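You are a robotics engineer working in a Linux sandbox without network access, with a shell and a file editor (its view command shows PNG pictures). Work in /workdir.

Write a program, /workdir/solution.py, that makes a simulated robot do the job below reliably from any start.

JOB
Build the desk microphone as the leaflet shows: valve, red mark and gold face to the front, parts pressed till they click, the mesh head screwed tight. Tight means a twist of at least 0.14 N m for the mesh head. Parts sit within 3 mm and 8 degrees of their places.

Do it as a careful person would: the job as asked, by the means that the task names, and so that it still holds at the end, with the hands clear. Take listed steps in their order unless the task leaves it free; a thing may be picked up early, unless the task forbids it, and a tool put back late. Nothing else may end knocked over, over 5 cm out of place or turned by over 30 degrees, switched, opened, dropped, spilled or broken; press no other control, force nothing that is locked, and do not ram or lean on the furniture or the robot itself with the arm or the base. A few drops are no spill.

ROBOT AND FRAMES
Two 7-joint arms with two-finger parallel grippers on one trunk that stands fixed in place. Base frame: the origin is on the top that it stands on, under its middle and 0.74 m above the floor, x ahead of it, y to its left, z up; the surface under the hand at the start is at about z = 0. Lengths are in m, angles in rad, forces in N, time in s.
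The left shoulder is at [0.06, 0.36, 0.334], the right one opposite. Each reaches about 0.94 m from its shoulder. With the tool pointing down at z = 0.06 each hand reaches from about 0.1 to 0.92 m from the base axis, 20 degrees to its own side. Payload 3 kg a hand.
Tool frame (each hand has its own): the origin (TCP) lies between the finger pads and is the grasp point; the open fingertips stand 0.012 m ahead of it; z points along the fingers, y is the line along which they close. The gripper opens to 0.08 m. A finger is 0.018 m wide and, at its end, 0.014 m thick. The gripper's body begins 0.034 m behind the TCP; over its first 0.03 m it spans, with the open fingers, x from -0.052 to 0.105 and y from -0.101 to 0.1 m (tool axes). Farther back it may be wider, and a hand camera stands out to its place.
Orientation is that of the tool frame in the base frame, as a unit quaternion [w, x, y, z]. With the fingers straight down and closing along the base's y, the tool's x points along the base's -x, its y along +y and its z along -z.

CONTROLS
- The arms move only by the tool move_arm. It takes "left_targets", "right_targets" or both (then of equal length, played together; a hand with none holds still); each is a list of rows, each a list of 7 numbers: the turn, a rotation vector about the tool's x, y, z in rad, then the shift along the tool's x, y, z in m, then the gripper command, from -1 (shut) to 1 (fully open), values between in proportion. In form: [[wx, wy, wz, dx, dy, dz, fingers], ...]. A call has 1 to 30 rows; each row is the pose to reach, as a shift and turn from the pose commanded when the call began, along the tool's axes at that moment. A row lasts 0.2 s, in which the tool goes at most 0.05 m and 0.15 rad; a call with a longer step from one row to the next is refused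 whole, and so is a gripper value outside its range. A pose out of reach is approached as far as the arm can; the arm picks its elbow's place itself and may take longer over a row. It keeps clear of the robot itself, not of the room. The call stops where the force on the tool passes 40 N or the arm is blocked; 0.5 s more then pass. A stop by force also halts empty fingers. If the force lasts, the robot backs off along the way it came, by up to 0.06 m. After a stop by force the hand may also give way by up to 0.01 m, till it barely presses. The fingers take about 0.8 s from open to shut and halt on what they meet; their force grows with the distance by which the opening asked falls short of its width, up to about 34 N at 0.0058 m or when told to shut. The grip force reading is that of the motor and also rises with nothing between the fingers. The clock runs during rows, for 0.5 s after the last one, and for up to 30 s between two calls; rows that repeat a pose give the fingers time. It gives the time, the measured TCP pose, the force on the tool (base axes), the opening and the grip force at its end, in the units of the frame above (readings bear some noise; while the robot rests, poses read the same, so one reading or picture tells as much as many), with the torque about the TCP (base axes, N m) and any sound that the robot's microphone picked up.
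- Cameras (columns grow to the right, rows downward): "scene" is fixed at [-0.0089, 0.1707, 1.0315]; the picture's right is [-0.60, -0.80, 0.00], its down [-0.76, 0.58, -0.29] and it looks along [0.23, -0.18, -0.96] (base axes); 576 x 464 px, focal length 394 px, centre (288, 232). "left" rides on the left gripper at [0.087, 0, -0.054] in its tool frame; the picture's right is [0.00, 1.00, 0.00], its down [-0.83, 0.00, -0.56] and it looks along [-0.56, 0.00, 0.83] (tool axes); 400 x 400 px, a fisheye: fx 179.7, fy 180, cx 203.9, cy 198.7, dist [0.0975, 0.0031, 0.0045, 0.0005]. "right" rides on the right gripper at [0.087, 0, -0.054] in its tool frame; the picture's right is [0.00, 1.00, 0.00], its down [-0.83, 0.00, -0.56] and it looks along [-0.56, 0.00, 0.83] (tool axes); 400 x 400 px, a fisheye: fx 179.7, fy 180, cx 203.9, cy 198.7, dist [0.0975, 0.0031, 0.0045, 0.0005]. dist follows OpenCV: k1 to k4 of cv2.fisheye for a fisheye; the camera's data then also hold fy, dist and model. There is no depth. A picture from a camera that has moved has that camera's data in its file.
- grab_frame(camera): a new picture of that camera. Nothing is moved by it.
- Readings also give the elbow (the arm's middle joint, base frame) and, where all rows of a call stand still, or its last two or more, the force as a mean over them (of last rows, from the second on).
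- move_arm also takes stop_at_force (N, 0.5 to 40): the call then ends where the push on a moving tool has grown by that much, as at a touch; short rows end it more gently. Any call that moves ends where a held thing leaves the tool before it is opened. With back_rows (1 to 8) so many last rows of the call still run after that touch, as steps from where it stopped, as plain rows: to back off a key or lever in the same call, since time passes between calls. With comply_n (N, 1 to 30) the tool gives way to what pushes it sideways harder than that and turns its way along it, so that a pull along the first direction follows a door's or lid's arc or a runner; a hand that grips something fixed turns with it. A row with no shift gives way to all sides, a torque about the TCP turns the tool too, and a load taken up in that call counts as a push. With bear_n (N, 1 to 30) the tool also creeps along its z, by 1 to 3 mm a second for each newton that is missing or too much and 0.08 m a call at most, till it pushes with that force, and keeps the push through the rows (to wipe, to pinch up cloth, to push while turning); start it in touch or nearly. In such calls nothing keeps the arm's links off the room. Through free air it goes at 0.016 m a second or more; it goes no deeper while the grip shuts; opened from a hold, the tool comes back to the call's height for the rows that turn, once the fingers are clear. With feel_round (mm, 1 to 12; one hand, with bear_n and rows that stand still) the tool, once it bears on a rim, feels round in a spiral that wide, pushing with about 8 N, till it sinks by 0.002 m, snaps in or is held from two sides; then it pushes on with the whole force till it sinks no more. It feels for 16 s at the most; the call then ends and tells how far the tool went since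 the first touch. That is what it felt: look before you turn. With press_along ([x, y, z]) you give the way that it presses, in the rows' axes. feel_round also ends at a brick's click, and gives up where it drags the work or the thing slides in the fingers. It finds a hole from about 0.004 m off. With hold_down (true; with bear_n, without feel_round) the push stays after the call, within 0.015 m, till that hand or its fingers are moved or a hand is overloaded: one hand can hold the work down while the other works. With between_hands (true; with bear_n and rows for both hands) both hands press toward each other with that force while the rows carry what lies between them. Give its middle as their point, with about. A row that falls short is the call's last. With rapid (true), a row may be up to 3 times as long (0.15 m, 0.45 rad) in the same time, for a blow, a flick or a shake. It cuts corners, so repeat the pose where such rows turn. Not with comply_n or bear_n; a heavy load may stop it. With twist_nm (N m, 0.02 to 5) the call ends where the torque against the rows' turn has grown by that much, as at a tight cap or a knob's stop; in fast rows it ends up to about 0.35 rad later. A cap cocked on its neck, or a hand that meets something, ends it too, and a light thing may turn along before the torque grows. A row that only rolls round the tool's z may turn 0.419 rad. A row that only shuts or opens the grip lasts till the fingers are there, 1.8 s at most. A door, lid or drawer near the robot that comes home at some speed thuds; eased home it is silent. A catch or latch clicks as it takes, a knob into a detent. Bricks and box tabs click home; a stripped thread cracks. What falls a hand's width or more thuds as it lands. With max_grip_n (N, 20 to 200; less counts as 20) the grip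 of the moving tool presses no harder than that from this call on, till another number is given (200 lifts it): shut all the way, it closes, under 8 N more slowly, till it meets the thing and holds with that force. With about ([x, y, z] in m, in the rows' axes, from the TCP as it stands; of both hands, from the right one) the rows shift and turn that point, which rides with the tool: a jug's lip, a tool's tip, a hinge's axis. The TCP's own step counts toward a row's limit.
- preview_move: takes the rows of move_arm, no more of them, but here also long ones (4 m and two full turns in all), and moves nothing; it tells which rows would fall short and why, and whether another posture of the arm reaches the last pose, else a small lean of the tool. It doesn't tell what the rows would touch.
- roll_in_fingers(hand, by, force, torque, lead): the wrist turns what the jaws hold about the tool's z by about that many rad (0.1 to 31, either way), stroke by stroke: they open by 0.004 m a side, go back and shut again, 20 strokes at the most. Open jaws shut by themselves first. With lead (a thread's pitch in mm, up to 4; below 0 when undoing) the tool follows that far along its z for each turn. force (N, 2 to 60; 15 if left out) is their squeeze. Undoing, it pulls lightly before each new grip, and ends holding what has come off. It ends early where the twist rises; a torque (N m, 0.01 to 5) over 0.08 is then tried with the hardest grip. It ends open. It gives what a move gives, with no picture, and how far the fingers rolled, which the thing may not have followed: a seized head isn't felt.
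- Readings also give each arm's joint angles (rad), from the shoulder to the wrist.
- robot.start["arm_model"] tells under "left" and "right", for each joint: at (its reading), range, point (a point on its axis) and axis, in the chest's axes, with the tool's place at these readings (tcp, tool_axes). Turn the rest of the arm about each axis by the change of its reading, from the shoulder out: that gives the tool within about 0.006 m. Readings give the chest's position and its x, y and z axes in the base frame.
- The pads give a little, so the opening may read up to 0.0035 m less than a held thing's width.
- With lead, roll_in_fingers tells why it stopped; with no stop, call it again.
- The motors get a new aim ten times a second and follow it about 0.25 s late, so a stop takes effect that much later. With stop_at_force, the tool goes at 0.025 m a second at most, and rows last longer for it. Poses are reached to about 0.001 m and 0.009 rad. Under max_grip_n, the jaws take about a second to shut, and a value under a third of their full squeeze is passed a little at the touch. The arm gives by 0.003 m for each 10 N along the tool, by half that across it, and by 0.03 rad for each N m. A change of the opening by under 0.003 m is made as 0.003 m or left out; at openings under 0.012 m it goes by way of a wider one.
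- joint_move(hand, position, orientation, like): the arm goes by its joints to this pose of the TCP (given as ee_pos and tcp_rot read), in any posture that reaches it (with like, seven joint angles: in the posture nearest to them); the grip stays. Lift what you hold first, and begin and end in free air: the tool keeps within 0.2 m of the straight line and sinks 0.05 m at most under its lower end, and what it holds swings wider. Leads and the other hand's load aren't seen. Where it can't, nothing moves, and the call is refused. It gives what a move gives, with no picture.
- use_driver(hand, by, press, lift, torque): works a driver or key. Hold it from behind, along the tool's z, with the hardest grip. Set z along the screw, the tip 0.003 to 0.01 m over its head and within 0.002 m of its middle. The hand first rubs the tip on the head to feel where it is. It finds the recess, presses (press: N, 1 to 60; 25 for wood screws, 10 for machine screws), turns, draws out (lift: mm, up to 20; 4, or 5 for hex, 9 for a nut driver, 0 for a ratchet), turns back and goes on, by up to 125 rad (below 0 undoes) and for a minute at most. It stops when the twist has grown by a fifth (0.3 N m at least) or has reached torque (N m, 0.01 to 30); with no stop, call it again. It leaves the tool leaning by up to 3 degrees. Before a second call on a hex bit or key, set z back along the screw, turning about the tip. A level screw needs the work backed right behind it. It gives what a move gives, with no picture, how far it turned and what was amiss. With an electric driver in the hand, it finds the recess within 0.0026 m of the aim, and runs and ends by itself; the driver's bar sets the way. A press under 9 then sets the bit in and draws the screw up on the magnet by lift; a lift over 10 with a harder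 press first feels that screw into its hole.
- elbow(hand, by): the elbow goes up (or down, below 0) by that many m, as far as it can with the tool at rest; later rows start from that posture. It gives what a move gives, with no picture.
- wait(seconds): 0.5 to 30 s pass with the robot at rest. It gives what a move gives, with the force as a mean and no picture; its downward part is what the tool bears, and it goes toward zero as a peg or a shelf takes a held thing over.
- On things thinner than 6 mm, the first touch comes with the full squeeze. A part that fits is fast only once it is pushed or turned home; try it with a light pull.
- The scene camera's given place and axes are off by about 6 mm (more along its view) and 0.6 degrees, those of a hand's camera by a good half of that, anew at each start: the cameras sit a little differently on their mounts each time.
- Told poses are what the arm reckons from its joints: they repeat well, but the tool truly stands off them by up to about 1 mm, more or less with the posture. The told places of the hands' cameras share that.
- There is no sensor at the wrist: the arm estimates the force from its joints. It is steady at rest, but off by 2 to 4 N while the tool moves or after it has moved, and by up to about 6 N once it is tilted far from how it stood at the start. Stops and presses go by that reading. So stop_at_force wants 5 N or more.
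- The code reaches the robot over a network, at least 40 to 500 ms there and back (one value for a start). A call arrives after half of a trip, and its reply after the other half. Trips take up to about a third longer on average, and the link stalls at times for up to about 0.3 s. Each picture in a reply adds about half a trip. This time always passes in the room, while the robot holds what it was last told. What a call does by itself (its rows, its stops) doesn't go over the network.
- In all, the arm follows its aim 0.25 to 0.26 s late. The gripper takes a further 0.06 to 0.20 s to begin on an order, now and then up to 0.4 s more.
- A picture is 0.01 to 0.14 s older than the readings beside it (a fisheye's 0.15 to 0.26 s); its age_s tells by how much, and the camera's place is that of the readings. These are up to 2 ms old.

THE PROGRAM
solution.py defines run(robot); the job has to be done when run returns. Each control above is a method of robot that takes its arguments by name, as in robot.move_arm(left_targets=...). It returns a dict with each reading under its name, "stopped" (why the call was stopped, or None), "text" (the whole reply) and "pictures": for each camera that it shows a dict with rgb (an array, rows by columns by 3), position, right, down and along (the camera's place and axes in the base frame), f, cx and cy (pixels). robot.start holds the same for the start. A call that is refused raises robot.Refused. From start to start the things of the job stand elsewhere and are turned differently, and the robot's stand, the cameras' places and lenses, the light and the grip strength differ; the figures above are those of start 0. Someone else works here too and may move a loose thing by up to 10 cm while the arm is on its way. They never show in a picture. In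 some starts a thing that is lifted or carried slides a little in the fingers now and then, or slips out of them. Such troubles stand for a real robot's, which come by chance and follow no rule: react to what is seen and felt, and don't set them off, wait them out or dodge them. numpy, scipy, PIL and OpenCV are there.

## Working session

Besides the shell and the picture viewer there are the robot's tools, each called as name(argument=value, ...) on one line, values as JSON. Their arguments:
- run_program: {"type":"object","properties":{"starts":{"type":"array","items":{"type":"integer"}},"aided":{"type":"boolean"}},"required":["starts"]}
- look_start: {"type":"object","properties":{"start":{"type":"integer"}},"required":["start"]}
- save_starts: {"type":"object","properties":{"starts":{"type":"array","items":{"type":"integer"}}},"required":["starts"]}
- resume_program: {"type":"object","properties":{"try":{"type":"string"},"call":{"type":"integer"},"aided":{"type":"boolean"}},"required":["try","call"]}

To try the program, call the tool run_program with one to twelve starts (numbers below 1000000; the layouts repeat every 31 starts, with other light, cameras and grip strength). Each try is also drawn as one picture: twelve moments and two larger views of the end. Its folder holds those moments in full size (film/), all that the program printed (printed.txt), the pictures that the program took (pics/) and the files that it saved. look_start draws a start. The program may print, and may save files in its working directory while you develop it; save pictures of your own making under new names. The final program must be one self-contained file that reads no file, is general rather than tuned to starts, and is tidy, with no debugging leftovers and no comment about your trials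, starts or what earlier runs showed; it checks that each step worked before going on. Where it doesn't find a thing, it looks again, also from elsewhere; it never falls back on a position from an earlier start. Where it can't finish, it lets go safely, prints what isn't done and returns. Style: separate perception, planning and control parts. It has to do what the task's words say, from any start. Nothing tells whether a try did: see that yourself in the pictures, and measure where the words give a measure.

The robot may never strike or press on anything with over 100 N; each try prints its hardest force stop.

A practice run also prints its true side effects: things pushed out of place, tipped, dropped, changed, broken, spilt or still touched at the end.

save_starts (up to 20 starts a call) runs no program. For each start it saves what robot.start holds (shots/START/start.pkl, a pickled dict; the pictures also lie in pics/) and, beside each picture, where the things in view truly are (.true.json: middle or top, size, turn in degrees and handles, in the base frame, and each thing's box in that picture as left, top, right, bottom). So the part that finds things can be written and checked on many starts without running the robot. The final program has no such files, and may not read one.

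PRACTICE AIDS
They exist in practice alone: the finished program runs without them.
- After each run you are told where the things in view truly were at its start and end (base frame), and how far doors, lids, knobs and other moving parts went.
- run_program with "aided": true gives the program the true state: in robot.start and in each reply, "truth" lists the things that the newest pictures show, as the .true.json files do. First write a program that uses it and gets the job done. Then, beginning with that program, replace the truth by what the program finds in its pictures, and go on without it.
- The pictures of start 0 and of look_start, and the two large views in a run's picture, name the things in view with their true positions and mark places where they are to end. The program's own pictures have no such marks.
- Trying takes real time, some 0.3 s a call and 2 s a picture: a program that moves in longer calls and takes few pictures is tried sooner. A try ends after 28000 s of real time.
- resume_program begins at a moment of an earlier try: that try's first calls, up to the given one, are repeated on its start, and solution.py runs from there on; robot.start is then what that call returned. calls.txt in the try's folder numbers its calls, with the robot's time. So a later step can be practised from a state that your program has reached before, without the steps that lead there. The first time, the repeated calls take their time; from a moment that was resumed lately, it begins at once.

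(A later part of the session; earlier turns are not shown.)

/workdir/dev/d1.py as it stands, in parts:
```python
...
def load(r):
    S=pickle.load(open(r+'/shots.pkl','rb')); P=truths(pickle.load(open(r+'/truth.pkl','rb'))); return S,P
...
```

```bash
cd /workdir && sed -n 22,68p src/4_planning.py; cat runs/016_start33/log.txt | cut -c1-190 | head -150
```

```text
    ((0, 0, 30, 60), (0, 0, 70, 60), (0, -60, 20, 60), (0, -120, 0, 58), (0, -170, 0, 56)),
    ((0, 0, -60, 55), (0, 0, -100, 57), (40, 20, -30, 55), (82, 60, 0, 52), (82, 20, 0, 55)),
    ((0, 0, 20, 55), (0, 0, 60, 52), (-40, 30, 20, 55), (-82, 95, 0, 57), (-82, 60, 0, 55)),
    ((0, 40, 0, 50), (0, 80, 0, 50), (0, 0, -220, 57), (0, 40, -180, 45), (0, 70, -140, 35),
     (0, 85, -100, 33), (0, 90, -60, 35)),
    ((0, 0, 10, 50), (45, 0, 0, 45), (88, 35, 0, 47), (88, -10, 0, 47)),
    ((0, 0, 75, 46), (30, 30, 80, 25), (50, 50, 85, 20)),
)
GRIPPER_BALLS = (
    [(x, y, -46, 12) for x in (-9, 9) for y in range(-90, 91, 18)]
    + [(0, y, -76, 25) for y in (-77, -55, 55, 77)] + [(0, y, -80, 30) for y in (-26, 0, 26)]
    + [(-41, y, z, 12) for y in (-11, 11) for z in (-50, -68)]
    + [(88, 0, -58, 20), (62, 0, -72, 8), (44, 0, -79, 8)]
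)

REST_POSTURE = np.array([0.6, -0.35, -0.6, 1.55, 0.0, 1.7, 0.0])  # high above the bench
EASY_POSTURE = np.array([0.9, 0.0, 0.0, 2.3, 0.0, 0.8, 0.0])
POSTURE_WEIGHTS = np.array([0.5, 0.5, 0.7, 0.1, 0.7, 0.2, 0.15])
AMPLE = 0.02  # more slack than this is no better
FAR = 0.04


def other_hand(hand):
    return HANDS[1 - HANDS.index(hand)]


def link_pose(index, angle):
    offset, rise, twist = LINKS[index]
    ct, st = math.cos(math.radians(twist)), math.sin(math.radians(twist))
    c, s, one = np.cos(angle), np.sin(angle), np.ones_like(angle)
    rows = ((c, -s, 0 * one, offset * one), (s * ct, c * ct, -st * one, -rise * st * one),
            (s * st, c * st, ct * one, rise * ct * one), (0 * one, 0 * one, 0 * one, one))
    return np.stack([np.stack(row, -1) for row in rows], -2)


def arm_frames(hand, joints):
    """Poses of the base, the seven links and the tool, for one posture or many."""
    angles = np.asarray(joints) * JOINT_SIGNS + JOINT_ZEROS
    frames = [np.broadcast_to(ARM_BASE, angles.shape[:-1] + (4, 4))]
    for index in range(7):
        frames.append(frames[-1] @ link_pose(index, angles[..., index]))
    frames = np.stack(frames + [frames[-1] @ FLANGE_TO_TOOL], -3)
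    if hand == "left":
        frames = MIRROR @ frames
        frames[..., TOOL, :, :] = frames[..., TOOL, :, :] @ MIRROR
    return frames

  6    0 landmarks [228.  -59.7   0. ] [  0.   0. -22.] 0.78 [ 310.  -302.8    0. ] [ 0.  0. -0.] 0.76 0.43 [495. -20.   0.] [  0.   0. -12.]
 23    0 calibrated left [0.4 2.5 3.4] [-0.2  0.3 -0.1] foot [232.2 -61.8   0. ] [  0.    0.  -21.8] 0.98 5
 41    0 calibrated right [0.2 1.2 1.5] [-0.5 -0.4 -0.1] foot [232.  -62.7   0. ] [  0.    0.  -22.2] 0.95 5
 41    0 rack [ 316.1 -305.     0. ] [ 0.   0.  -0.3] 0.69
 41    0 locate body sleeve [342.5 294.5   0. ] [0. 0. 0.] 0.63 0.45
 41    0 locate mesh head [143.4 102.2   0. ] [0. 0. 0.] 0.81 0.54
 41    0 locate head plate [ 252.5 -339.1    0. ] [  0.    0.  -16.9] 0.73 0.63
 41    0 locate damper ring [225.3 118.8   0. ] [0. 0. 0.] 0.93 0.72
 41    0 locate frame [ 177.5 -221.5    0. ] [  0.    0.  -13.1] 0.66 0.74
 41    0 locate transformer can [292.3 108.6   0. ] [0. 0. 0.] 0.86 0.75
 41    0 locate gain knob [339.3  91.5   0. ] [0. 0. 0.] 0.71 0.59
 41    0 locate phones knob [177.4 266.8   0. ] [0. 0. 0.] 0.71 0.46
 41    0 ----- damper ring
 41    0 plan damper ring right cost 3.63 pitch -20 [1.2 0.4 0.  2.1 0.2 0.9 0.3] [0.9 0.1 0.  2.7 0.2 0.7 0.2] slack 5 1
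 45    0    check damper ring [225.3 118.1   0. ] [0. 0. 0.] 0.92 73
 49    0    check damper ring [225.2 118.3   0. ] [0. 0. 0.] 0.95 126
 49    0 at grip [ 0.3 -0.2 -0. ] [-0.1 -0.1  0.1]
 50   81 gripped gap 46.9 34.20 [0.3 0.7 2.2] [-5.9 -0.  15.4] [-61.5 149.  -10.8]
 55    0    load [-0.1  0.2 -0.7] [ 0.1 -0.1 -0. ] 0.87 102
 55    0    check foot [232.2 -62.5   0. ] [  0.    0.  -22.1] 0.92 113
 58    0    load [ 0.1  0.4 -0.6] [ 0.2 -0.2 -0. ] 0.88 102
 58    0    check foot [232.2 -62.4   0. ] [  0.    0.  -22.2] 0.84 154
 59   91 before [-0.1 -0.2 -0. ] [ 0.1 -0.2 -0.2]
 61   95    ~ move_arm stop: stopped in row 8 (right hand): the force on the tool changed by as much as was asked; the 
 61   95 touch -0.0 [-1.   1.7  0. ] [ 0.061 -0.297]
 62   97 bear 11 -0.1 [0.2 1.5 8.4] [ 0.061 -0.197]
 63   98 bear 15 -0.1 [-0.9 -0.3 14.9] [ 0.061 -0.197]
 67    0 after [ 0.1 -0.4  0.8] [ 0.  -0.  15.1] 0.90 77
 67    0 ----- transformer can
 67    0 plan transformer can right cost 2.07 pitch -10 [1.  0.4 0.1 2.2 0.  0.7 0.3] [ 0.8  0.2  0.1  2.6 -0.   0.6  0.1] slack 4 11
 71    0    check transformer can [291.7 107.9   0. ] [0. 0. 0.] 0.73 55
 75    0    check transformer can [292.  108.2   0. ] [0. 0. 0.] 0.83 90
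 75    0 at grip [ 0.1 -0.1  0.1] [-0.1  0.1  0. ]
 76  116 gripped gap 29.0 35.20 [ 0.3 -0.7  2.3] [-4.6 -0.  24.9] [-65.2 157.5  -5.6]
 81    0    load [-0.3 -0.   0.5] [-0.1  0.1  0. ] 0.85 56
 81    0    check foot [231.9 -62.2   0. ] [  0.    0.  -22.1] 0.92 199
 84    0    load [-0.5 -0.3  0.5] [-0.  0.  0.] 0.87 58
 84    0    check foot [231.9 -62.4   0. ] [  0.    0.  -22.1] 0.91 186
 85  126 before [-0.3 -0.4  0.6] [-0.2 -0.   0. ]
 86  128    ~ move_arm stop: stopped in row 8 (right hand): the force on the tool changed by as much as was asked; the 
 86  128 touch 1.6 [0.4 1.9 1.6] [0.93  0.457]
 87  130 bear 11 1.5 [-0.3  1.7  9.4] [0.73  0.857]
 88  131 bear 15 1.4 [-1.4  0.4 14.6] [0.93  0.857]
 89  133    ~ move_arm heard: snap
 89  133 bear 18 0.4 [-0.3 -1.5 15.8] [0.63  0.157]
 93    0 after [0.2 0.  1.1] [ 0.  0. 30.] 0.90 70
 93    0 ----- frame
 93    0 plan frame left cost 1.64 pitch 0 [ 1.3  0.4  0.   2.  -0.   0.6  1.1] [ 1.1  0.1  0.1  2.5 -0.   0.5  0.8] slack 4 25
100    0    check frame [ 178.3 -218.7    0. ] [ 0.   0.  -8.1] 0.85 166
104    0    check frame [ 178.1 -219.1    0. ] [ 0.   0.  -6.2] 0.91 164
104    0 at grip [  0.1  -3.3 -48.1] [-0.  -0.2  6.3]
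106  154 gripped gap 0.0 26.30 [-0.5 -0.7  0.4] [  6.8  -0.7 115.4] [ -10.  -179.5   -0. ]
108  157 TROUBLE the fingers missed the frame
108  157 plan frame left cost 1.65 pitch 0 [ 1.3  0.4  0.   2.1 -0.   0.6  1.3] [ 1.1  0.1  0.1  2.5 -0.   0.5  0.8] slack 4 25
112    0    check frame [ 177.9 -219.3    0. ] [ 0.   0.  -5.8] 0.89 167
116    0    check frame [ 178. -219.    0.] [ 0.   0.  -5.4] 0.80 204
116    0 at grip [-0.3 -0.3 -0.2] [-0.1 -0.2  0.4]
117  166 gripped gap 44.6 35.20 [ 0.5 -0.9  0.8] [ 6.6 -0.2 68.2] [  -0.6 -179.8   -0.2]
122    0    load [ 0.6  1.3 -0.4] [-0.2 -0.2  0. ] 0.79 190
122    0    check foot [232.  -61.7   0. ] [  0.    0.  -21.8] 0.94 76
125    0    load [ 0.5  1.3 -0.5] [-0.1 -0.3  0. ] 0.82 189
125    0    check foot [232.1 -61.6   0. ] [  0.    0.  -21.7] 0.93 85
126  176 before [ 0.1  0.1 -0.1] [-0.   0.   0.1]
127  179    ~ move_arm stop: stopped in row 12 (left hand): the force on the tool changed by as much as was asked; the 
127  179 touch 1.2 [ 0.4 -1.9 -0.6] [-0.438 -0.698]
128  180 bear 11 1.0 [-1.2 -0.9  9.1] [-0.038 -1.098]
129  182 bear 15 0.9 [-1.8  1.1 13.7] [ 0.262 -1.598]
130  184 bear 18 0.9 [-1.  -0.1 15.5] [ 0.162 -1.498]
131  185    ~ move_arm heard: snap
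131  185 bear 21 -0.1 [-3.9  2.6 20.9] [-0.138 -1.498]
135    0 after [ 0.2  0.1 -0.4] [-0.  0. -0.] 0.78 169
135    0 ----- green board
135    0 plan green board left cost 18.09 pitch -40 [ 1.2  1.   0.   1.1 -0.2  1.7 -0.3] [ 1.2  0.3  0.2  2.1 -0.4  1.4 -0.4] slack -1 4
139    0    racked [ 316.7 -210.1    8. ] [ 0.   0.2 -0.3] 0.50 45
143    0    racked [ 316.7 -209.8    8. ] [ 0.   0.1 -0.3] 0.46 61
143    0 at grip [ 0.3 -0.2 -0.4] [-0.  -0.2 -0.3]
144  202 gripped gap 1.0 34.80 [-0.7  0.   0.9] [-34.2  -0.2  41.2] [104.  104.6  37.9]
149    0    load [ 0.1  0.4 -0. ] [-0.1  0.   0. ] 0.78 53
149    0    check foot [232.4 -60.9   0. ] [  0.    0.  -21.8] 0.87 64
152    0    load [ 0.3  0.1 -0.1] [-0.  0.  0.] 0.86 51
152    0    check foot [232.4 -61.    0. ] [  0.    0.  -21.7] 0.90 67
153  211 before [-0.1  0.  -0.1] [ 0.1 -0.1  0. ]
154  213    ~ move_arm stop: stopped in row 3 (left hand): the force on the tool changed by as much as was asked; the c
154  213 touch 58.8 [-0.9 -0.9  1.1] [ 0.189 -0.115]
155  222    ~ move_arm the left tool went since the first touch: [-0.0006, -0.0013, -0.0588] stop: stopped in row 1 (left hand): it sank and bears again, or is held from two sides; the comm
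155  222 felt -0.2 [0.4 1.6 1.6] [-0.311 -1.815]
156  223    ~ move_arm stop: stopped in row 3 (left hand): the force on the tool changed by as much as was asked; the c
156  223 touch -0.2 [0.5 1.2 1.9] [-0.411 -1.915]
157  225 bear 11 -0.4 [-0.4  1.9  9.7] [-0.311 -2.115]
158  226 bear 15 -0.4 [-1.   3.8 15.6] [-0.311 -2.215]
162    0 after [ 0.3 -0.  -0. ] [-0.  -0.  -0.2] 0.45 12
162    0 ----- glass valve
162    0 plan glass valve left cost 3.51 pitch 0 [ 1.2  0.7  0.   1.7 -0.   0.8  0.7] [ 1.3  0.1 -0.1  2.6  0.   0.5  0.8] slack 4 1
166    0    racked [ 315.4 -273.7   15. ] [-0.  -0.  -0.3] 0.72 50
170    0    racked [ 314.8 -273.5   15. ] [-0.  -0.  -0.3] 0.70 67
170    0 at grip [-0.9 -0.1  0.1] [0.1 0.2 0.1]
171  243 gripped gap 18.2 34.80 [0.1 0.6 0.9] [ 0.8  0.  35.9] [ 46.7 173.6  -0. ]
177    0    load [ 0.6  0.4 -0. ] [-0. -0.  0.] 0.78 40
177    0    check foot [232.  -61.6   0. ] [  0.    0.  -21.8] 0.95 88
180    0    load [ 0.3  0.6 -0.2] [-0.  0. -0.] 0.72 41
180    0    check foot [231.6 -61.5   0. ] [  0.    0.  -21.8] 0.95 93
181  254 before [-0.2 -0.4  0.5] [-0.3 -0.2  0.2]
182  256    ~ move_arm stop: stopped in row 6 (left hand): the force on the tool changed by as much as was asked; the c
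182  256 touch 5.3 [0.4 0.1 1. ] [-0.484 -0.33 ]
183  263    ~ move_arm the left tool went since the first touch: [-0.0001, -0.0014, -0.0003] stop: stopped in row 1 (left hand): it sank and bears again, or is held from two sides; the comm
183  263 felt 1.6 [-0.1  0.9  2.7] [-0.384 -2.33 ]
184  265    ~ move_arm stop: stopped in row 3 (left hand): the force on the tool changed by as much as was asked; the c
184  265 touch 1.7 [0.1 0.5 0.7] [-0.384 -2.33 ]
185  266 bear 11 1.4 [ 0.1  1.8 10.2] [-0.384 -2.33 ]
186  268 bear 15 1.2 [-0.3  3.  14.4] [-0.284 -2.33 ]
187  270    ~ move_arm heard: snap
187  270 bear 18 0.3 [-0.6  1.4 16. ] [-0.484 -1.43 ]
191    0 after [-0.5  0.2 -1.6] [-0.   0.  30.2] 0.81 43
191    0 ----- body sleeve
191    0 plan body sleeve right cost 2.78 pitch -10 [ 1.2  0.9 -0.1  1.3  0.1  1.2  0.1] [ 1.  -0.3  0.   2.7  0.   0.9  0.1] slack 4 9
198    0    check body sleeve [341.6 292.8   0. ] [0. 0. 0.] 0.88 152
202    0    check body sleeve [341.4 293.    0. ] [0. 0. 0.] 0.74 203
202    0 at grip [ 0.3  0.1 -0.6] [-0.  -0.1 -0.2]
203  296 gripped gap 52.8 35.10 [0.6 1.2 1. ] [-10.5  -0.1  59.1] [-85.9 148.1  -7.4]
208    0    load [-0.2 -0.3  1.3] [-0.   0.1  0. ] 0.72 193
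208    0    check foot [232.5 -62.9   0. ] [  0.    0.  -22.1] 0.94 77
211    0    load [-0.1 -0.2  1.6] [-0.1  0.   0. ] 0.78 193
211    0    check foot [232.6 -62.9   0. ] [  0.    0.  -22.1] 0.92 81
212  307 before [-0.2  0.1  0.2] [0.2 0.  0. ]
214  314    ~ move_arm stop: stopped in row 8 (right hand): the force on the tool changed by as much as was asked; the 
214  314 touch -1.1 [-0.6  0.3  2.8] [0.018 0.16 ]
215  316 bear 11 -1.2 [-2.5 -1.9 11.4] [0.218 0.16 ]
216  318 bear 15 -1.2 [-3.2 -1.  16.9] [0.318 0.16 ]
220    0 after [ 0.3 -0.3 -0.1] [ 0.  -0.  15.1] 0.74 105
220    0 ----- head plate
220    0 plan head plate left cost 3.74 pitch 10 [ 1.1  0.8  0.2  1.6 -0.4  0.7  1. ] [-0.3 -0.2  1.6  2.6  0.4  0.4  0.3] slack 5 5
227    0    check head plate [ 252.7 -339.5    0. ] [  0.    0.  -17.7] 0.81 103
231    0    check head plate [ 252.7 -339.5    0. ] [  0.    0.  -20.5] 0.65 147
231    0 at grip [-0.3 -0.4 -0.5] [-0.4  0.1 -2.8]
232  340 gripped gap 52.5 35.60 [-0.2  0.4  0.3] [ 3.8  0.  20.6] [ -18.  -169.2    1.7]
238    0    load [0.2 1.4 0.3] [ 0.2  0.9 -0. ] 0.58 129
238    0    check foot [232.2 -61.9   0. ] [  0.    0.  -21.8] 0.94 73
241    0    load [0.5 1.1 0.2] [ 0.1  0.4 -0. ] 0.55 129
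241    0    check foot [232.  -61.8   0. ] [  0.    0.  -21.8] 0.90 74
242  352 before [ 0.3 -0.   0.2] [-0.1 -0.  -0.1]
243  355    ~ move_arm stop: stopped in row 8 (left hand): the force on the tool changed by as much as was asked; the c
243  355 touch 1.1 [-0.6 -1.5  1.5] [-0.426 -0.868]
244  356 bear 11 1.0 [-2.  -1.4  7.9] [-0.226 -0.868]
245  358 bear 15 0.9 [-0.4 -0.9 11.3] [-0.326 -1.168]
246  360 bear 18 0.8 [-1.4 -1.3 17.6] [-0.326 -1.068]
247  361    ~ move_arm heard: snap
247  361 bear 21 -0.1 [-3.3 -0.1 21.8] [-0.626 -0.768]
251    0 after [-0.   0.1 -0.1] [-0.   0.  -0.4] 0.80 101
251    0 ----- gold capsule
251    0 plan gold capsule left cost 2.90 pitch 20 [ 1.   0.8  0.2  1.7 -0.   0.4 -0.4] [ 0.1 -0.2  1.   2.6  0.9  0.6 -1.5] slack 4 17
```

```bash
cd /workdir && cat dev/look.py dev/d7.py dev/d8.py; ls runs runs/016_start33 runs/016_start33/film; ls shots | head -50
```

```text
from exp import *
import cam as C
def virt(v,target,half,n=420,up=UP,bodies=(),g=0.7,ticks=True):
    "perspective view from the camera toward target; plane through target, scale in mm"
    target=np.array(target,float); d=unit(target-v.eye); L=length(target-v.eye); r=unit(np.cross(d,up)); dn=np.cross(d,r); s=2*half/n
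    j,i=np.meshgrid(np.arange(n)-(n-1)/2,np.arange(n)-(n-1)/2)
    im=sample(v.rgb,v.project(target+j[...,None]*r*s+i[...,None]*dn*s),cv2.INTER_CUBIC); im=np.clip(np.maximum(im,0)**g*265,0,255).astype(np.uint8)
    for b in bodies:
        P=carried(b.pose,v.outline(b,2.5)[0]) if isinstance(b,Body) else np.atleast_2d(b)
        q=P-v.eye; q=q*(L/(q@d))[:,None]; uv=np.stack([q@r,q@dn],1)/s+(n-1)/2
        for p in uv: cv2.circle(im,tuple((p*16).astype(int)),16,(255,0,0),-1,cv2.LINE_AA,4)
    return im
def ortho(v,o,ex,ey,w,h,k=8,g=0.7):
    "picture warped on a plane; o origin (m), ex, ey unit axes, w=(lo,hi), h=(lo,hi) in mm; ey up"
    X,Y=np.meshgrid(np.arange(w[0]*k,w[1]*k)/k,np.arange(h[1]*k,h[0]*k,-1)/k)
    im=sample(v.rgb,v.project(np.array(o)+X[...,None]*np.array(ex)*MM+Y[...,None]*np.array(ey)*MM),cv2.INTER_CUBIC); im=np.clip(np.maximum(im,0)**g*265,0,255).astype(np.uint8)
    for x in range(-(-w[0]//5)*5,w[1],5):
        u=int((x-w[0])*k); cv2.line(im,(u,0),(u,8),(255,0,0),1); cv2.putText(im,str(x),(u-8,20),0,0.36,(255,0,0),1)
        for y in range(-(-h[0]//5)*5,h[1],5): cv2.circle(im,(u,int((h[1]-y)*k)),1,(255,0,0),-1)
    for y in range(-(-h[0]//5)*5,h[1],5):
        u=int((h[1]-y)*k); cv2.line(im,(0,u),(8,u),(255,0,0),1); cv2.putText(im,str(y),(10,u+4),0,0.36,(255,0,0),1)
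    return im
def side(v,T,w,h,k=8,g=0.7):
    "vertical plane through the axis of pose T, facing the camera"
    ex=unit(np.cross(T[:3,3]-v.eye,T[:3,2])); return ortho(v,T[:3,3],ex,T[:3,2],w,h,k,g)
def row(ims):
    H=max(i.shape[0] for i in ims); return np.hstack([np.pad(i,((0,H-i.shape[0]),(0,4),(0,0))) for i in ims])
def col(ims):
    W=max(i.shape[1] for i in ims); return np.vstack([np.pad(i,((0,4),(0,W-i.shape[1]),(0,0))) for i in ims])
def show(im): C.save('/workdir/dev/m.png',im)
def run_views(run,cal,T):
    S=pickle.load(open(f'/workdir/runs/{run}/shots.pkl','rb')); M={}
    for h,idx in cal.items(): M[h]=calibrate(S,idx,T).mount
    return S,[views_of(S,[i],M.get(s['hand'],np.eye(4)))[0] for i,s in enumerate(S)],M
from look import *
OBS=pickle.load(open('D15.pkl','rb'))
def strip(n,idx,size=300,k=0,part=None,refit=True,half=None):
    V,T=OBS[n][k]; part=part or PART[n]
    lo,hi=part.at(np.eye(4)).bounds(); half=half or max(hi-lo)*0.6
    return row([virt(V[i],carried(T,(lo+hi)/2),half,size,bodies=[part.at(T)]) for i in idx])
if __name__=='__main__':
    show(col([strip('board',[0,1,3,5,6]),strip('capsule',[0,1,2,3,5]),strip('frame',[0,1,3,5,7]),strip('screen',[0,1,2,3,5])]))
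from look import *
import json
OBS=pickle.load(open('D15.pkl','rb'))
def tune(n,make,p0,free,sig=1.0,lean=0,rounds=(3,2.5,2,1.5,1.5)):
    "bundle: model parameters and poses against all views"
    obs=[(V,T@pose(turn=(0,lean,0))) for V,T in OBS[n]]; p=np.array(p0,float); sig=np.broadcast_to(sig,p.shape)
    def outl(v,solids,T,sp):
        eye=carried(inverse(T),v.eye); e=[s.edges(eye,k) for s,k in zip(solids,sp) if s.show]
        return np.vstack([a for a,b in e]),np.vstack([b for a,b in e])
    from scipy.spatial import cKDTree
    for reach in rounds:
        obs=[(V,fit(V,Body(make(*p),T),free,reaches=(reach,reach)).pose) for V,T in obs]
        J=[];E=[];W=[]
        for V,T in obs:
            for v in V:
                pts,dr=v.outline(Body(make(*p),T),3)
                if len(pts)<3: continue
                o=carried(T,pts); nn=v.normals(o,dr@T[:3,:3].T); uv=v.project(o); found,w=v.nearest_edges(uv,nn,reach)
                cols=[]
                for j in range(len(p)):
                    q=p.copy(); q[j]+=0.1; P2,D2=outl(v,make(*q),T,[0.0003]*20); d,i=cKDTree(np.hstack([P2,D2*0.002])).query(np.hstack([pts,dr*0.002]))
                    dv=P2[i]-pts; dv-=D2[i]*(dv*D2[i]).sum(1)[:,None]; dv[length(dv)>0.0003]=0
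                    cols.append(((v.project(carried(T,pts+dv))-uv)*nn).sum(1)/0.1)
                J.append(np.array(cols).T); E.append(((uv-found)*nn).sum(1)); W.append(w)
        J,E,W=np.vstack(J),np.concatenate(E),np.concatenate(W); ch=0*p
        for _ in range(8):
            t=W/(1+((E+J@ch)/(0.3*reach))**2); ch=-np.linalg.solve(J.T@(J*t[:,None])+np.diag(5/sig**2),J.T@(t*E)+5*(p-p0)/sig**2)
        p=p+ch
    print(n,p.round(2)); solids=make(*p)
    for V,T in obs:
        f=fit(V,Body(solids,T),free); errs=[];sup=[]
        for v in V:
            g=fit([v],Body(solids,nudged(f.pose,np.array([.001,-.001,0,0,0,0]))),free); errs.append(length(carried(g.pose,UP*0.01)-carried(f.pose,UP*0.01))*1000); sup.append(g.support)
        print('  ',ps(f.pose),round(f.support,2),'err',np.round(errs,1),'sup',np.round(sup,2))
    return solids,obs
XY=freedom(.002,.002); XYW=freedom(.002,.002,yaw=.03)
if __name__=='__main__':
    tune('ring',lambda r,h,z,z0:[Round(0,0,z0,z,r,hole=h,show='tbsh')],[25,11,10,0],XY)
    tune('can',lambda rt,zt,r,a,b:[Round(0,0,0,31,15),Round(0,0,31,zt,rt,show='t'),Round(0,0,a,b,r,show='tbs')],[14,32,15.1,12,24],XY)
    tune('knob1',lambda g,zg,r,z,b:[Round(0,0,0,z,r,bevel=b,show='tbso'),Round(0,0,16,zg,g,show='t')],[7.8,17,11,17,1],XY)
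    tune('sleeve',lambda r,h,z,z0:[Round(0,0,z0,z,r,hole=h,show='tbsh')],[27,25,70,0],XY)
    tune('head',lambda r,z,b,r2,z2:[Round(0,0,10,z,r,bevel=b,show='tso'),Round(0,0,0,z2,r2,show='tbs')],[26.5,63,11,27,10],XY,[1,1,3,1,2])
    tune('valve',lambda r,z,rb,a,b,rm,zm:[Round(0,0,0,5,4.5),Round(0,0,a,b,rb,show='tbs'),Round(0,0,14,z,r,bevel=8,show='tso')],[9.4,45,9.4,7,14,7.5,36],XY)
    tune('plate',lambda r,a,b,rt,zt,mx,md,mw,sd,sw:[Round(0,0,0,6,24.5),Round(0,0,a,b,r,show='tbso'),Round(0,0,15,zt,rt,show='t'),Block(0,0,20,21.1,sd,sw,show='t'),Block(mx,0,20,21.1,md,mw,show='t')],[27,6,16,23.4,21,-17.5,9,6.5,4,9],XYW)
    tune('frame',lambda r,z,r2,z2,sx,sz,sr,sh,rx,ry,rd,rw:[Round(0,0,0,z,r,show='tbso'),Round(0,0,18,z2,r2,show='to'),Round(sx,0,22,sz,sr,hole=sh,show='th'),Block(rx,ry,24,82,rd,rw,show='so'),Block(rx,-ry,24,82,rd,rw,show='so')],[27,18,24,23.5,-12,28,10,4.7,6,19.8,8,5.4],XYW)
    tune('board',lambda w,t,z:[Block(0,0,0,z,t,w,show='tso'),Block(3.5,0,15,35,5.5,27)],[40,1.6,56],freedom(.002,.002,pitch=.05,yaw=.03),lean=0.05)
    tune('capsule',lambda d,w,z,r,a,b,g:[Block(0,0,0,8,3.6,8.6),Block(0,0,8,18,d,w,show='so'),Round(-z,0,a,b,r,show='tbs',frame=FACING),Round(-z,0,a-0.05,a,g,show='b',frame=FACING)],[9,15,33,16,-6,6,12.5],freedom(.002,.002,pitch=.02,yaw=.03))
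    tune('screen',lambda s,sw,cd,cw,cz,bd,bw,bz,z,r,t:[Block(0,0,0,75,s,sw,show='so'),Block(0,0,15,cz,cd,cw,show='t'),Block(0,0,bz,103,bd,bw,show='sbo'),Round(-z,0,-t,t,r,show='tbso',frame=FACING)],[5,5,11,14,17,10,14,75,137,35,2.7],freedom(.002,.002,pitch=.01,roll=.01,yaw=.03),2)
runs:
003_start3
004_start3
005_start3
006_start3
007_start3
008_start9
009_start9
010_start9
011_start9
012_start9
013_start9
014_start31
014_start35
014_start36
014_start37
014_start39
014_start42
014_start46
014_start48
014_start52
014_start54
014_start56
014_start58
015_start37
015_start54
016_start33
016_start40

runs/016_start33:
calls.txt
film
film.png
log.txt
pics
printed.txt
rec.pkl
solution.py

runs/016_start33/film:
00_0s.png
01_25s.png
02_52s.png
03_76s.png
04_98s.png
05_128s.png
06_151s.png
07_189s.png
08_234s.png
09_294s.png
10_367s.png
11_445s.png
0
1
10
11
12
13
14
15
16
17
18
19
2
20
21
22
23
24
25
26
27
28
29
3
30
4
5
6
7
8
9
```

```bash
cd /workdir && sed -n '151,220p' runs/016_start33/log.txt | cut -c1-230; sed -n '100,110p' runs/016_start33/calls.txt | cut -c1-300; cat dev/exp.py | head -70
```

```text
256    0    racked [ 315.6 -329.6   12. ] [-0.  -0.  -0.3] 0.62 50
260    0    racked [ 315.8 -329.    12. ] [-0.  -0.1 -0.3] 0.77 60
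260    0 at grip [-0.9  0.1  0.2] [-0.  -0.1 -0.3]
261  378 gripped gap 11.6 34.50 [-0.4 -0.3  1. ] [14.8  0.1 37.7] [-116.  -116.6   20.7]
266    0    load [ 0.3  0.2 -0.4] [-0.  0. -0.] 0.65 46
266    0    check foot [231.9 -62.1   0. ] [  0.    0.  -21.9] 0.92 66
269    0    load [0.2 0.7 0.4] [-0.2  0.  -0. ] 0.60 52
269    0    check foot [232. -62.   0.] [  0.    0.  -21.8] 0.91 69
270  388 before [-0.5  0.4 -0.2] [ 0.1  0.2 -0. ]
271  390    ~ move_arm stop: stopped in row 9 (left hand): the force on the tool changed by as much as was asked; the c
271  390 touch 1.5 [ 0.  -0.6  0.5] [ 0.751 -0.332]
272  392 bear 11 1.3 [-2.2  1.7 10. ] [ 0.751 -0.432]
273  394 bear 15 1.2 [-1.8 -0.1 15.3] [ 0.751 -0.332]
274  395 bear 18 1.2 [-1.6  0.1 16. ] [ 0.751 -0.332]
275  397    ~ move_arm heard: snap
275  397 bear 21 0.1 [-0.8  2.3 21.6] [0.151 0.168]
279    0 after [ 0.3 -0.2 -0.1] [ 0.   0.  -1.1] 0.80 66
279    0 ----- mesh head
279    0 plan mesh head right cost 1.73 pitch -10 [1.4 0.3 0.  2.4 0.  0.7 0.1] [ 1.  -0.4  0.   2.7  0.   1.1  0.1] slack 5 21
286    0    check mesh head [143.5 102.    0. ] [0. 0. 0.] 0.69 95
290    0    check mesh head [143.8 101.9   0. ] [0. 0. 0.] 0.73 138
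290    0 at grip [-0.1  0.1  0.3] [-0.  -0.   0.1]
291  420 gripped gap 52.5 35.00 [-0.6  0.6  1.9] [-7.9  0.  45.4] [-104.5  136.4   -9.1]
296    0    load [-0.  -0.2  0. ] [-0.2  0.  -0. ] 0.77 132
299    0    load [0.  0.1 0.2] [-0.2  0.   0. ] 0.75 132
300  429 before [0.1 0.2 0.4] [-0.1  0.1  0.1]
302  435    ~ move_arm heard: pop stop: stopped in row 7 (right hand): the force on the tool changed by as much as was asked; the 
302  435 touch 0.2 [-0.4 -0.1  3. ] [0.096 0.399]
303  437 bear 11 0.2 [-0.8  0.6  7.8] [0.096 0.299]
304  438 bear 15 0.2 [-2.2 -1.7 13.4] [0.196 0.399]
305  440 bear 18 0.2 [-0.3 -3.3 17.8] [-0.004  0.599]
306  442 bear 21 0.2 [ 0.1 -1.8 19.6] [-0.004  0.499]
307  443 bear 24 0.1 [-0.1 -3.7 25. ] [-0.004  0.599]
308  445 bear 27 0.1 [-0.3 -1.6 26.7] [0.096 0.499]
308  445 GAVE UP the mesh head does not click
308  445 real 453 s, cpu 23 s
100 148.5 s grab_frame
101 149.5 s move_arm
102 150.3 s move_arm
103 151.5 s wait
104 151.6 s grab_frame
105 152.6 s move_arm
106 153.9 s move_arm
107 155.3 s move_arm
108 156.8 s move_arm
109 157.8 s move_arm
110 158.8 s joint_move
"helpers for experiments"
import sys, pickle, time, os
sys.path.insert(0,'/workdir/dev')
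from lib import *
np.set_printoptions(precision=4,suppress=True,linewidth=170)
SHORT={'microphone foot':'foot','damper ring':'ring','green amplifier board':'board','body sleeve':'sleeve','transformer can':'can','microphone frame':'frame','glass valve':'valve','head plate':'plate','gold capsule':'capsule','mesh head':'head','cream knob':'knob','pop screen':'screen','microphone leaflet':'leaflet'}
def truths(lst):
    out={}
    for t in lst:
        n=SHORT.get(t['name'])
        if not n: continue
        if n=='knob': n='knob2' if 'knob1' in out else 'knob1'
        out[n]=standing(t['centre'][0],t['centre'][1],math.radians(t['yaw']+90),t['foot_top_z'][0])
    if 'board' in out and abs(out['board'][0,3]-0.32)<0.004: out['board'][0,3]-=0.004
    return out
HULL=dict(foot=[Block(0,0,0,28,125,152),Round(12,0,28,50,10),Block(-47,0,28,44,16,16),Round(-40,54,28,44,6),Round(-40,-54,28,44,6),Round(38,54,28,37,6)],
 ring=[Round(0,0,0,10,25)],can=[Round(0,0,0,32,15)],frame=[Round(0,0,0,22,27),Block(8,0,22,82,8,46)],board=[Block(0,0,0,56,8,40)],valve=[Round(0,0,0,46,9.5)],
 sleeve=[Round(0,0,0,70,27)],plate=[Round(0,0,0,21,27)],capsule=[Block(0,0,0,49,12,32)],head=[Round(0,0,0,63,27)],knob1=[Round(0,0,0,17,11)],knob2=[Round(0,0,0,17,11)],
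 screen=[Block(0,0,0,102,10,10),Block(0,0,102,172,10,70)],
 leaflet=[Block(0,0,0,300,6,420,frame=pose((-0.0965,0,0),(0,math.radians(28),0))),Block(70,0,0,265,50,420)])
PART=dict(foot=FOOT,ring=RING,can=CAN,frame=FRAME,board=BOARD,valve=VALVE,sleeve=SLEEVE,plate=PLATE,capsule=CAPSULE,head=HEAD,knob1=KNOBS[0],knob2=KNOBS[1],screen=SCREEN)
HULL['leaflet']=LEAFLET.solids
HULL.update({k:v.solids for k,v in PART.items()})
def room(P):
    s=P['valve'][1,3]+0.275 if 'valve' in P else 0
    return [Body([b],standing(0,s)) for b in[Block(315,-305,0,20,48,260),Block(400,-760,0,1500,1500,200),Block(830,0,0,1500,200,2000),Round(255,443,0,70,68),Block(300,650,0,200,400,200),Block(600,620,0,270,300,300)]]
CAM=pose((0.087,0,-0.054)); CAM[:3,:3]=np.array([[0,1,0],[-0.829,0,-0.559],[-0.559,0,0.829]]).T
def look_pose(target,dist,heading,tilt,ahead=math.radians(15)):
    "camera looks along heading, tilt from straight down; target 'ahead' off the tool z"
    d=np.array([math.cos(heading)*math.sin(tilt),math.sin(heading)*math.sin(tilt),-math.cos(tilt)])
    T=tool_pose((0,0,0),heading,tilt-ahead); T[:3,3]=np.array(target)-d*dist-T[:3,:3]@CAM[:3,3]; return T
class Dev(Rig):
    def __init__(s,robot,P):
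        super().__init__(robot); s.P=P; s.room=room(P); s.shots=[]; s.calls=0; s.done=[]; s.load={h:None for h in HANDS}
    def call(s,control,**a):
        r=super().call(control,**a); s.calls+=1
        if r.get('stopped'): print('  stop:',r['stopped'][:75] if 'commanded' in r['stopped'] else r['stopped'])
        return r
    def space(s,h,skip=(),gap=None):
        obs=s.room+[Body(HULL[n],T) for n,T in s.P.items() if n not in skip]
        o=other_hand(h)
        if s.load[o] is not None: obs.append(Body(s.load[o].solids,s.arms[o].aim@s.load[o].pose))
        return Space(h,obs,s.arms[o].joints,s.arms[h].opening if gap is None else gap,s.load[h])
    def goq(s,h,q):
        t=time.time(); path=s.space(h).route(s.arms[h].joints,q)
        if path is None: print('no route'); return False
        if time.time()-t>1: print('route',len(path),round(time.time()-t,1))
        try: st=s.arms[h].follow(path)
        except s.robot.Refused as e: print('refused',e); return False
        if np.abs(s.arms[h].joints-q).max()>0.2: print('posture off',s.arms[h].joints-q)
        return not st
    def go(s,h,tools,skip=(),least=-0.002):
        tools=[tools] if np.ndim(tools)==2 else tools
        sp=s.space(h,skip); c,sl,q=sp.stroke(tools,s.arms[h].joints); ts=s.space(h).tool_slack(np.array(tools[:1]))[0]
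        if q is None or min(sl,ts)<least: print('unreachable',h,tools[0][:3,3],sl,ts); return False
        return s.goq(h,q)
    def rest(s,h): return s.goq(h,REST_POSTURE)
    def snap(s,h,name):
        s.call('wait',seconds=0.5); pic=s.picture(h); s.calls+=1; s.shots.append(dict(name=name,hand=h,pic=dict(pic),tools={k:s.arms[k].tool for k in HANDS},gaps={k:s.arms[k].gap for k in HANDS})); s.dump(); return pic
    def dump(s): pickle.dump(s.shots,open('shots.pkl','wb'))
    def rep(s,h,tag=''):
        a=s.arms[h]; r=s.readings
        print('%-14s'%tag,'t %.1f'%r['time'],'pos',(a.tool[:3,3]*1000).round(1),'F',a.force,'M',r[h+'_moment'],'gap %.1f'%(a.gap*1000),'grip',r[h+'_finger_force'],[l[:330] for l in r['text'].split('\n') if not l.startswith(('left','right','time','chest','stop'))])
def views_of(S,idx,mount=np.eye(4)):
    return [View(S[i]['pic'],mount,[Body(gripper_solids(S[i]['gaps'][S[i]['hand']]),S[i]['tools'][S[i]['hand']])]) for i in idx]
MOUNT=freedom(.004,.004,.004,.007,.007,.007)
def calibrate(S,idx,T):
    f=fit(views_of(S,idx),Body(FOOT.solids[:1],T),freedom(.003,.003,yaw=.03),MOUNT,(12,8,6,4,3))
    g=fit(views_of(S,idx,f.mount),FOOT.at(f.pose),freedom(.003,.003,yaw=.03),MOUNT,(3,2,1.5,1.5)); g.mount=f.mount@g.mount
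    return g
```

View /workdir/runs/016_start33/film.png

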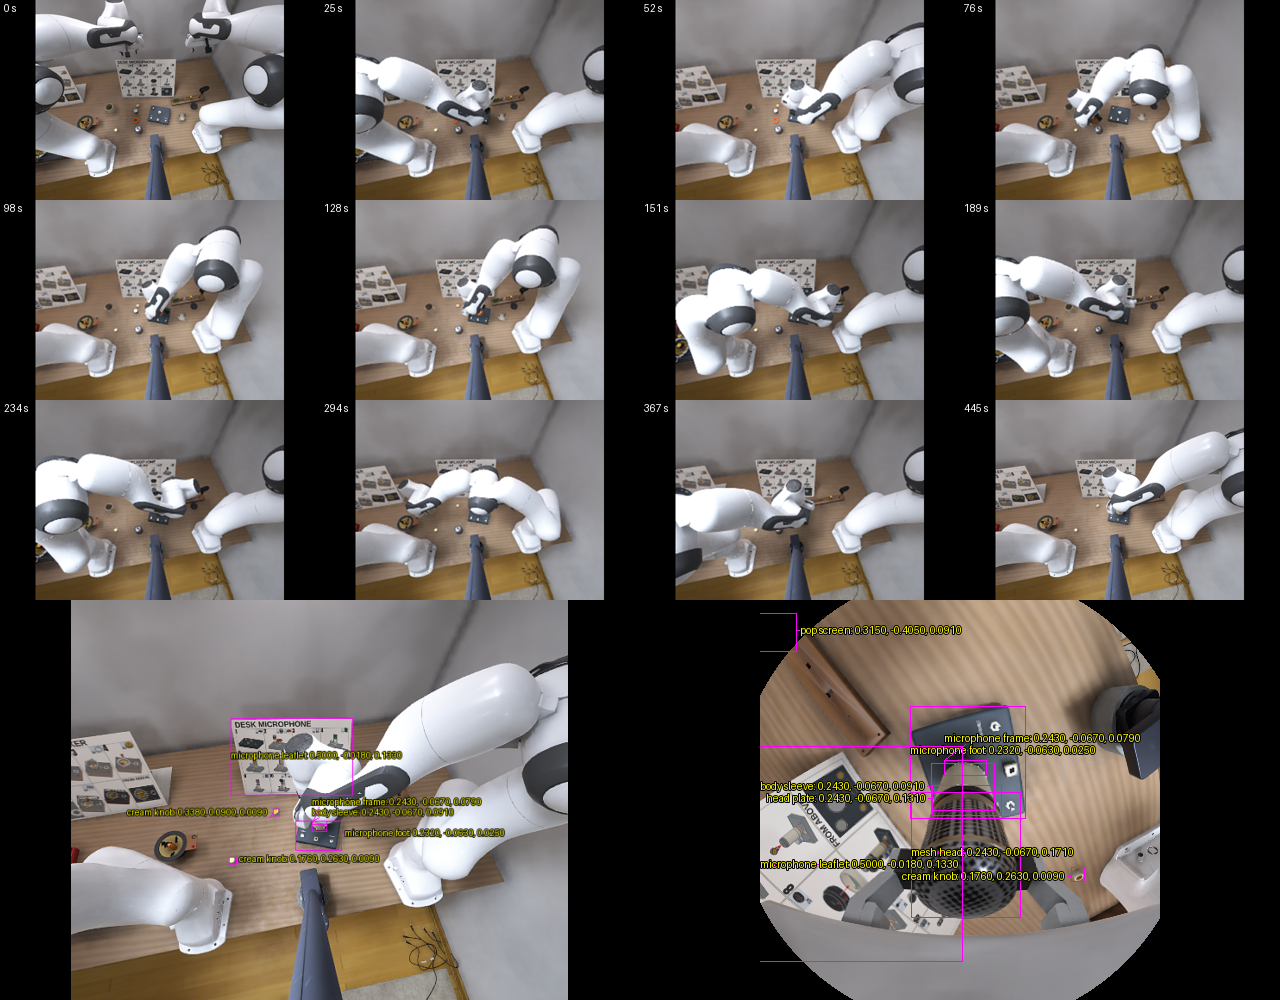

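```bash
cd /workdir/dev && cat > r.py <<'E'
"r.py RUN a b : prints recorded calls a..b"
import sys,pickle,numpy as np
np.set_printoptions(precision=4,suppress=True,linewidth=170)
R=pickle.load(open(f'/workdir/runs/{sys.argv[1]}/rec.pkl','rb'))
for i in range(int(sys.argv[2]),int(sys.argv[3])+1):
    c=R['calls'][i-1]; a=dict(c['args']); 
    for k in list(a):
        if k.endswith('targets'): a[k]=(len(a[k]),np.array(a[k][-1]).round(4))
    r=c.get('reply',{}); h='left' if 'left' in str(c['args']) else 'right'
    print(i,c['name'],a,c.get('refused',''))
    if c['name']!='grab_frame': print('     ',r.get('time'),r.get(h+'_ee_pos'),r.get(h+'_wrist_force'),r.get(h+'_finger_gap'),r.get(h+'_joint angles'),[l for l in r.get('text','').split('\n') if not l.startswith(('left_','right_','time','chest'))])
E
python r.py 016_start33 96 107; python r.py 016_start33 300 303; grep -c REFUSED ../runs/016_*/log.txt
```

```text
96 move_arm {'left_targets': (1, array([ 0.   ,  0.   , -0.   ,  0.   ,  0.   ,  0.   ,  0.525]))} 
      143.6 [0.5138, 0.4123, 0.6631] [-0.4, -1.1, 0.4] 0.0611 [0.562, -0.34, -0.578, 1.55, 0.014, 1.7, -0.01] ["left joints allow a turn about the tool's z of: [4.363, -2.094]", 'head pan, tilt: [-0.188, 1.082]']
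97 joint_move {'hand': 'left', 'position': [0.5299670312540309, -0.017016995996316564, 0.42264067643792064], 'orientation': [0.05206771663588835, 0.05397037269454739, 0.9967782314913101, -0.02844835637770625], 'like': [0.9538941644079867, 0.05460364639131812, -0.28067439356171936, 1.7996988756897356, 0.0009710404762365227, 1.1715383621703461, 0.5660000000000018]} 
      145.2 [0.5301, -0.0175, 0.423] [0.9, 0.1, 0.6] 0.0611 [0.787, 0.054, -0.108, 1.796, -0.012, 1.175, 0.574] ['head pan, tilt: [-0.188, 1.082]']
98 joint_move {'hand': 'left', 'position': [0.18331179327352673, -0.22290313254516825, 0.11799999999999986], 'orientation': [6.679732888209144e-17, 0.11397053203180699, 0.9934841306374183, 1.1218265480109833e-16], 'like': [1.3457883288159733, 0.44920729278263627, 0.01665121287656124, 2.0493977513794714, -0.012057919047526955, 0.6430767243406921, 1.1420000000000037]} 
      147.1 [0.1832, -0.2231, 0.1177] [-0.1, -0.6, 0.5] 0.0611 [1.337, 0.45, 0.026, 2.049, -0.028, 0.642, 1.155] ['head pan, tilt: [-0.188, 1.082]']
99 wait {'seconds': 0.5} 
      148.3 [0.5143, -0.4106, 0.6635] [0.4, -1.8, 2.0] 0.0399 [0.548, -0.333, -0.565, 1.545, 0.019, 1.703, -0.01] ['head pan, tilt: [-0.188, 1.082]']
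100 grab_frame {'camera': 'left'} 
101 move_arm {'left_targets': (2, array([ 0.    , -0.    , -0.0875, -0.0002,  0.0035,  0.02  ,  0.525 ]))} 
      149.5 [0.1836, -0.2231, 0.1161] [-0.9, -0.2, 0.7] 0.0611 [1.337, 0.454, 0.024, 2.049, -0.024, 0.639, 1.162] ["left hand out of reach, approached as far as the arm can: row 1 (row 1: the arm would meet the robot's body; short by 0.008 m and 0.035 rad)", "left joints allow a turn about the tool's z of: [0.0, -1.222]", 'head pan, tilt: [-0.188, 1.082]']
102 move_arm {'left_targets': (6, array([ 0.   ,  0.   , -0.   ,  0.   ,  0.   ,  0.03 ,  0.525])), 'stop_at_force': 10} 
      150.3 [0.1836, -0.223, 0.1162] [-0.9, -0.2, 0.8] 0.0611 [1.337, 0.454, 0.024, 2.049, -0.024, 0.639, 1.161] ["left hand out of reach, approached as far as the arm can: row 1 (row 1: the arm would meet the robot's body; short by 0.005 m and 0.0 rad)", "left joints allow a turn about the tool's z of: [0.0, -1.222]", 'head pan, tilt: [-0.188, 1.082]']
103 wait {'seconds': 0.5} 
      151.5 [0.5142, -0.4107, 0.6635] [0.5, -1.9, 2.2] 0.0399 [0.548, -0.333, -0.565, 1.545, 0.019, 1.703, -0.01] ['head pan, tilt: [-0.188, 1.082]']
104 grab_frame {'camera': 'left'} 
105 move_arm {'left_targets': (13, array([-0.    ,  0.    , -0.    ,  0.    ,  0.0033,  0.0481,  0.525 ]))} 
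      152.6 [0.1838, -0.2226, 0.1154] [-0.5, -0.7, 0.4] 0.0611 [1.337, 0.454, 0.024, 2.051, -0.024, 0.637, 1.161] ["left hand out of reach, approached as far as the arm can: row 1 (row 1: the arm would meet the robot's body; short by 0.003 m and 0.0 rad)", "left joints allow a turn about the tool's z of: [0.0, -1.222]", 'head pan, tilt: [-0.188, 1.082]']
106 move_arm {'left_targets': (1, array([-0.,  0., -0.,  0.,  0.,  0., -1.])), 'max_grip_n': 200} 
      153.9 [0.1836, -0.2226, 0.1154] [-0.5, -0.7, 0.4] 0.0 [1.337, 0.454, 0.024, 2.051, -0.024, 0.637, 1.161] ["left joints allow a turn about the tool's z of: [0.0, -1.222]", 'head pan, tilt: [-0.188, 1.082]']
107 move_arm {'left_targets': (1, array([-0.   ,  0.   , -0.   ,  0.   ,  0.   ,  0.   ,  0.525]))} 
      155.3 [0.1836, -0.2226, 0.1154] [-0.4, -0.7, 0.4] 0.0604 [1.337, 0.454, 0.024, 2.051, -0.024, 0.637, 1.161] ["left joints allow a turn about the tool's z of: [0.0, -1.222]", 'head pan, tilt: [-0.188, 1.082]']
300 move_arm {'right_targets': (1, array([-0.    , -0.    , -0.    , -0.0002,  0.    ,  0.001 , -1.    ]))} 
      429.4 [0.243, -0.0664, 0.2322] [1.5, 0.6, 0.6] 0.0521 [0.984, -0.374, 0.023, 2.71, 0.03, 0.979, 0.059] ["right joints allow a turn about the tool's z of: [2.793, -4.538]", 'head pan, tilt: [-0.188, 1.082]']
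301 move_arm {'right_targets': (14, array([ 0.    ,  0.    , -0.    , -0.0068,  0.    ,  0.0384, -1.    ])), 'stop_at_force': 6} 
      432.9 [0.2428, -0.0661, 0.1936] [0.7, 0.7, 2.6] 0.0521 [0.979, -0.284, 0.03, 2.749, 0.033, 0.853, 0.056] ["right joints allow a turn about the tool's z of: [2.094, -4.538]", 'head pan, tilt: [-0.188, 1.082]']
302 move_arm {'right_targets': (9, array([-0.    ,  0.    ,  0.    , -0.0023,  0.    ,  0.0128, -1.    ])), 'stop_at_force': 6} 
      434.9 [0.2433, -0.066, 0.1858] [-0.4, -0.1, 3.0] 0.0521 [0.979, -0.264, 0.03, 2.754, 0.033, 0.826, 0.054] ["right joints allow a turn about the tool's z of: [2.094, -3.84]", 'head pan, tilt: [-0.188, 1.082]', 'heard: pop', "stopped in row 7 (right hand): the force on the tool changed by as much as was asked; the commanded pose now lies on the row's line, as far along as the tool got"]
303 move_arm {'right_targets': (5, array([-0.,  0.,  0.,  0.,  0.,  0., -1.])), 'bear_n': 11, 'press_along': [-0.17466943980087896, -0.002595061380104638, 0.9846237110978394], 'comply_n': 3} 
      436.6 [0.2433, -0.0661, 0.1858] [-0.8, 0.6, 7.8] 0.0521 [0.977, -0.264, 0.03, 2.754, 0.035, 0.824, 0.054] ["right joints allow a turn about the tool's z of: [2.094, -3.84]", 'head pan, tilt: [-0.188, 1.082]']
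../runs/016_start33/log.txt:0
../runs/016_start40/log.txt:0
```

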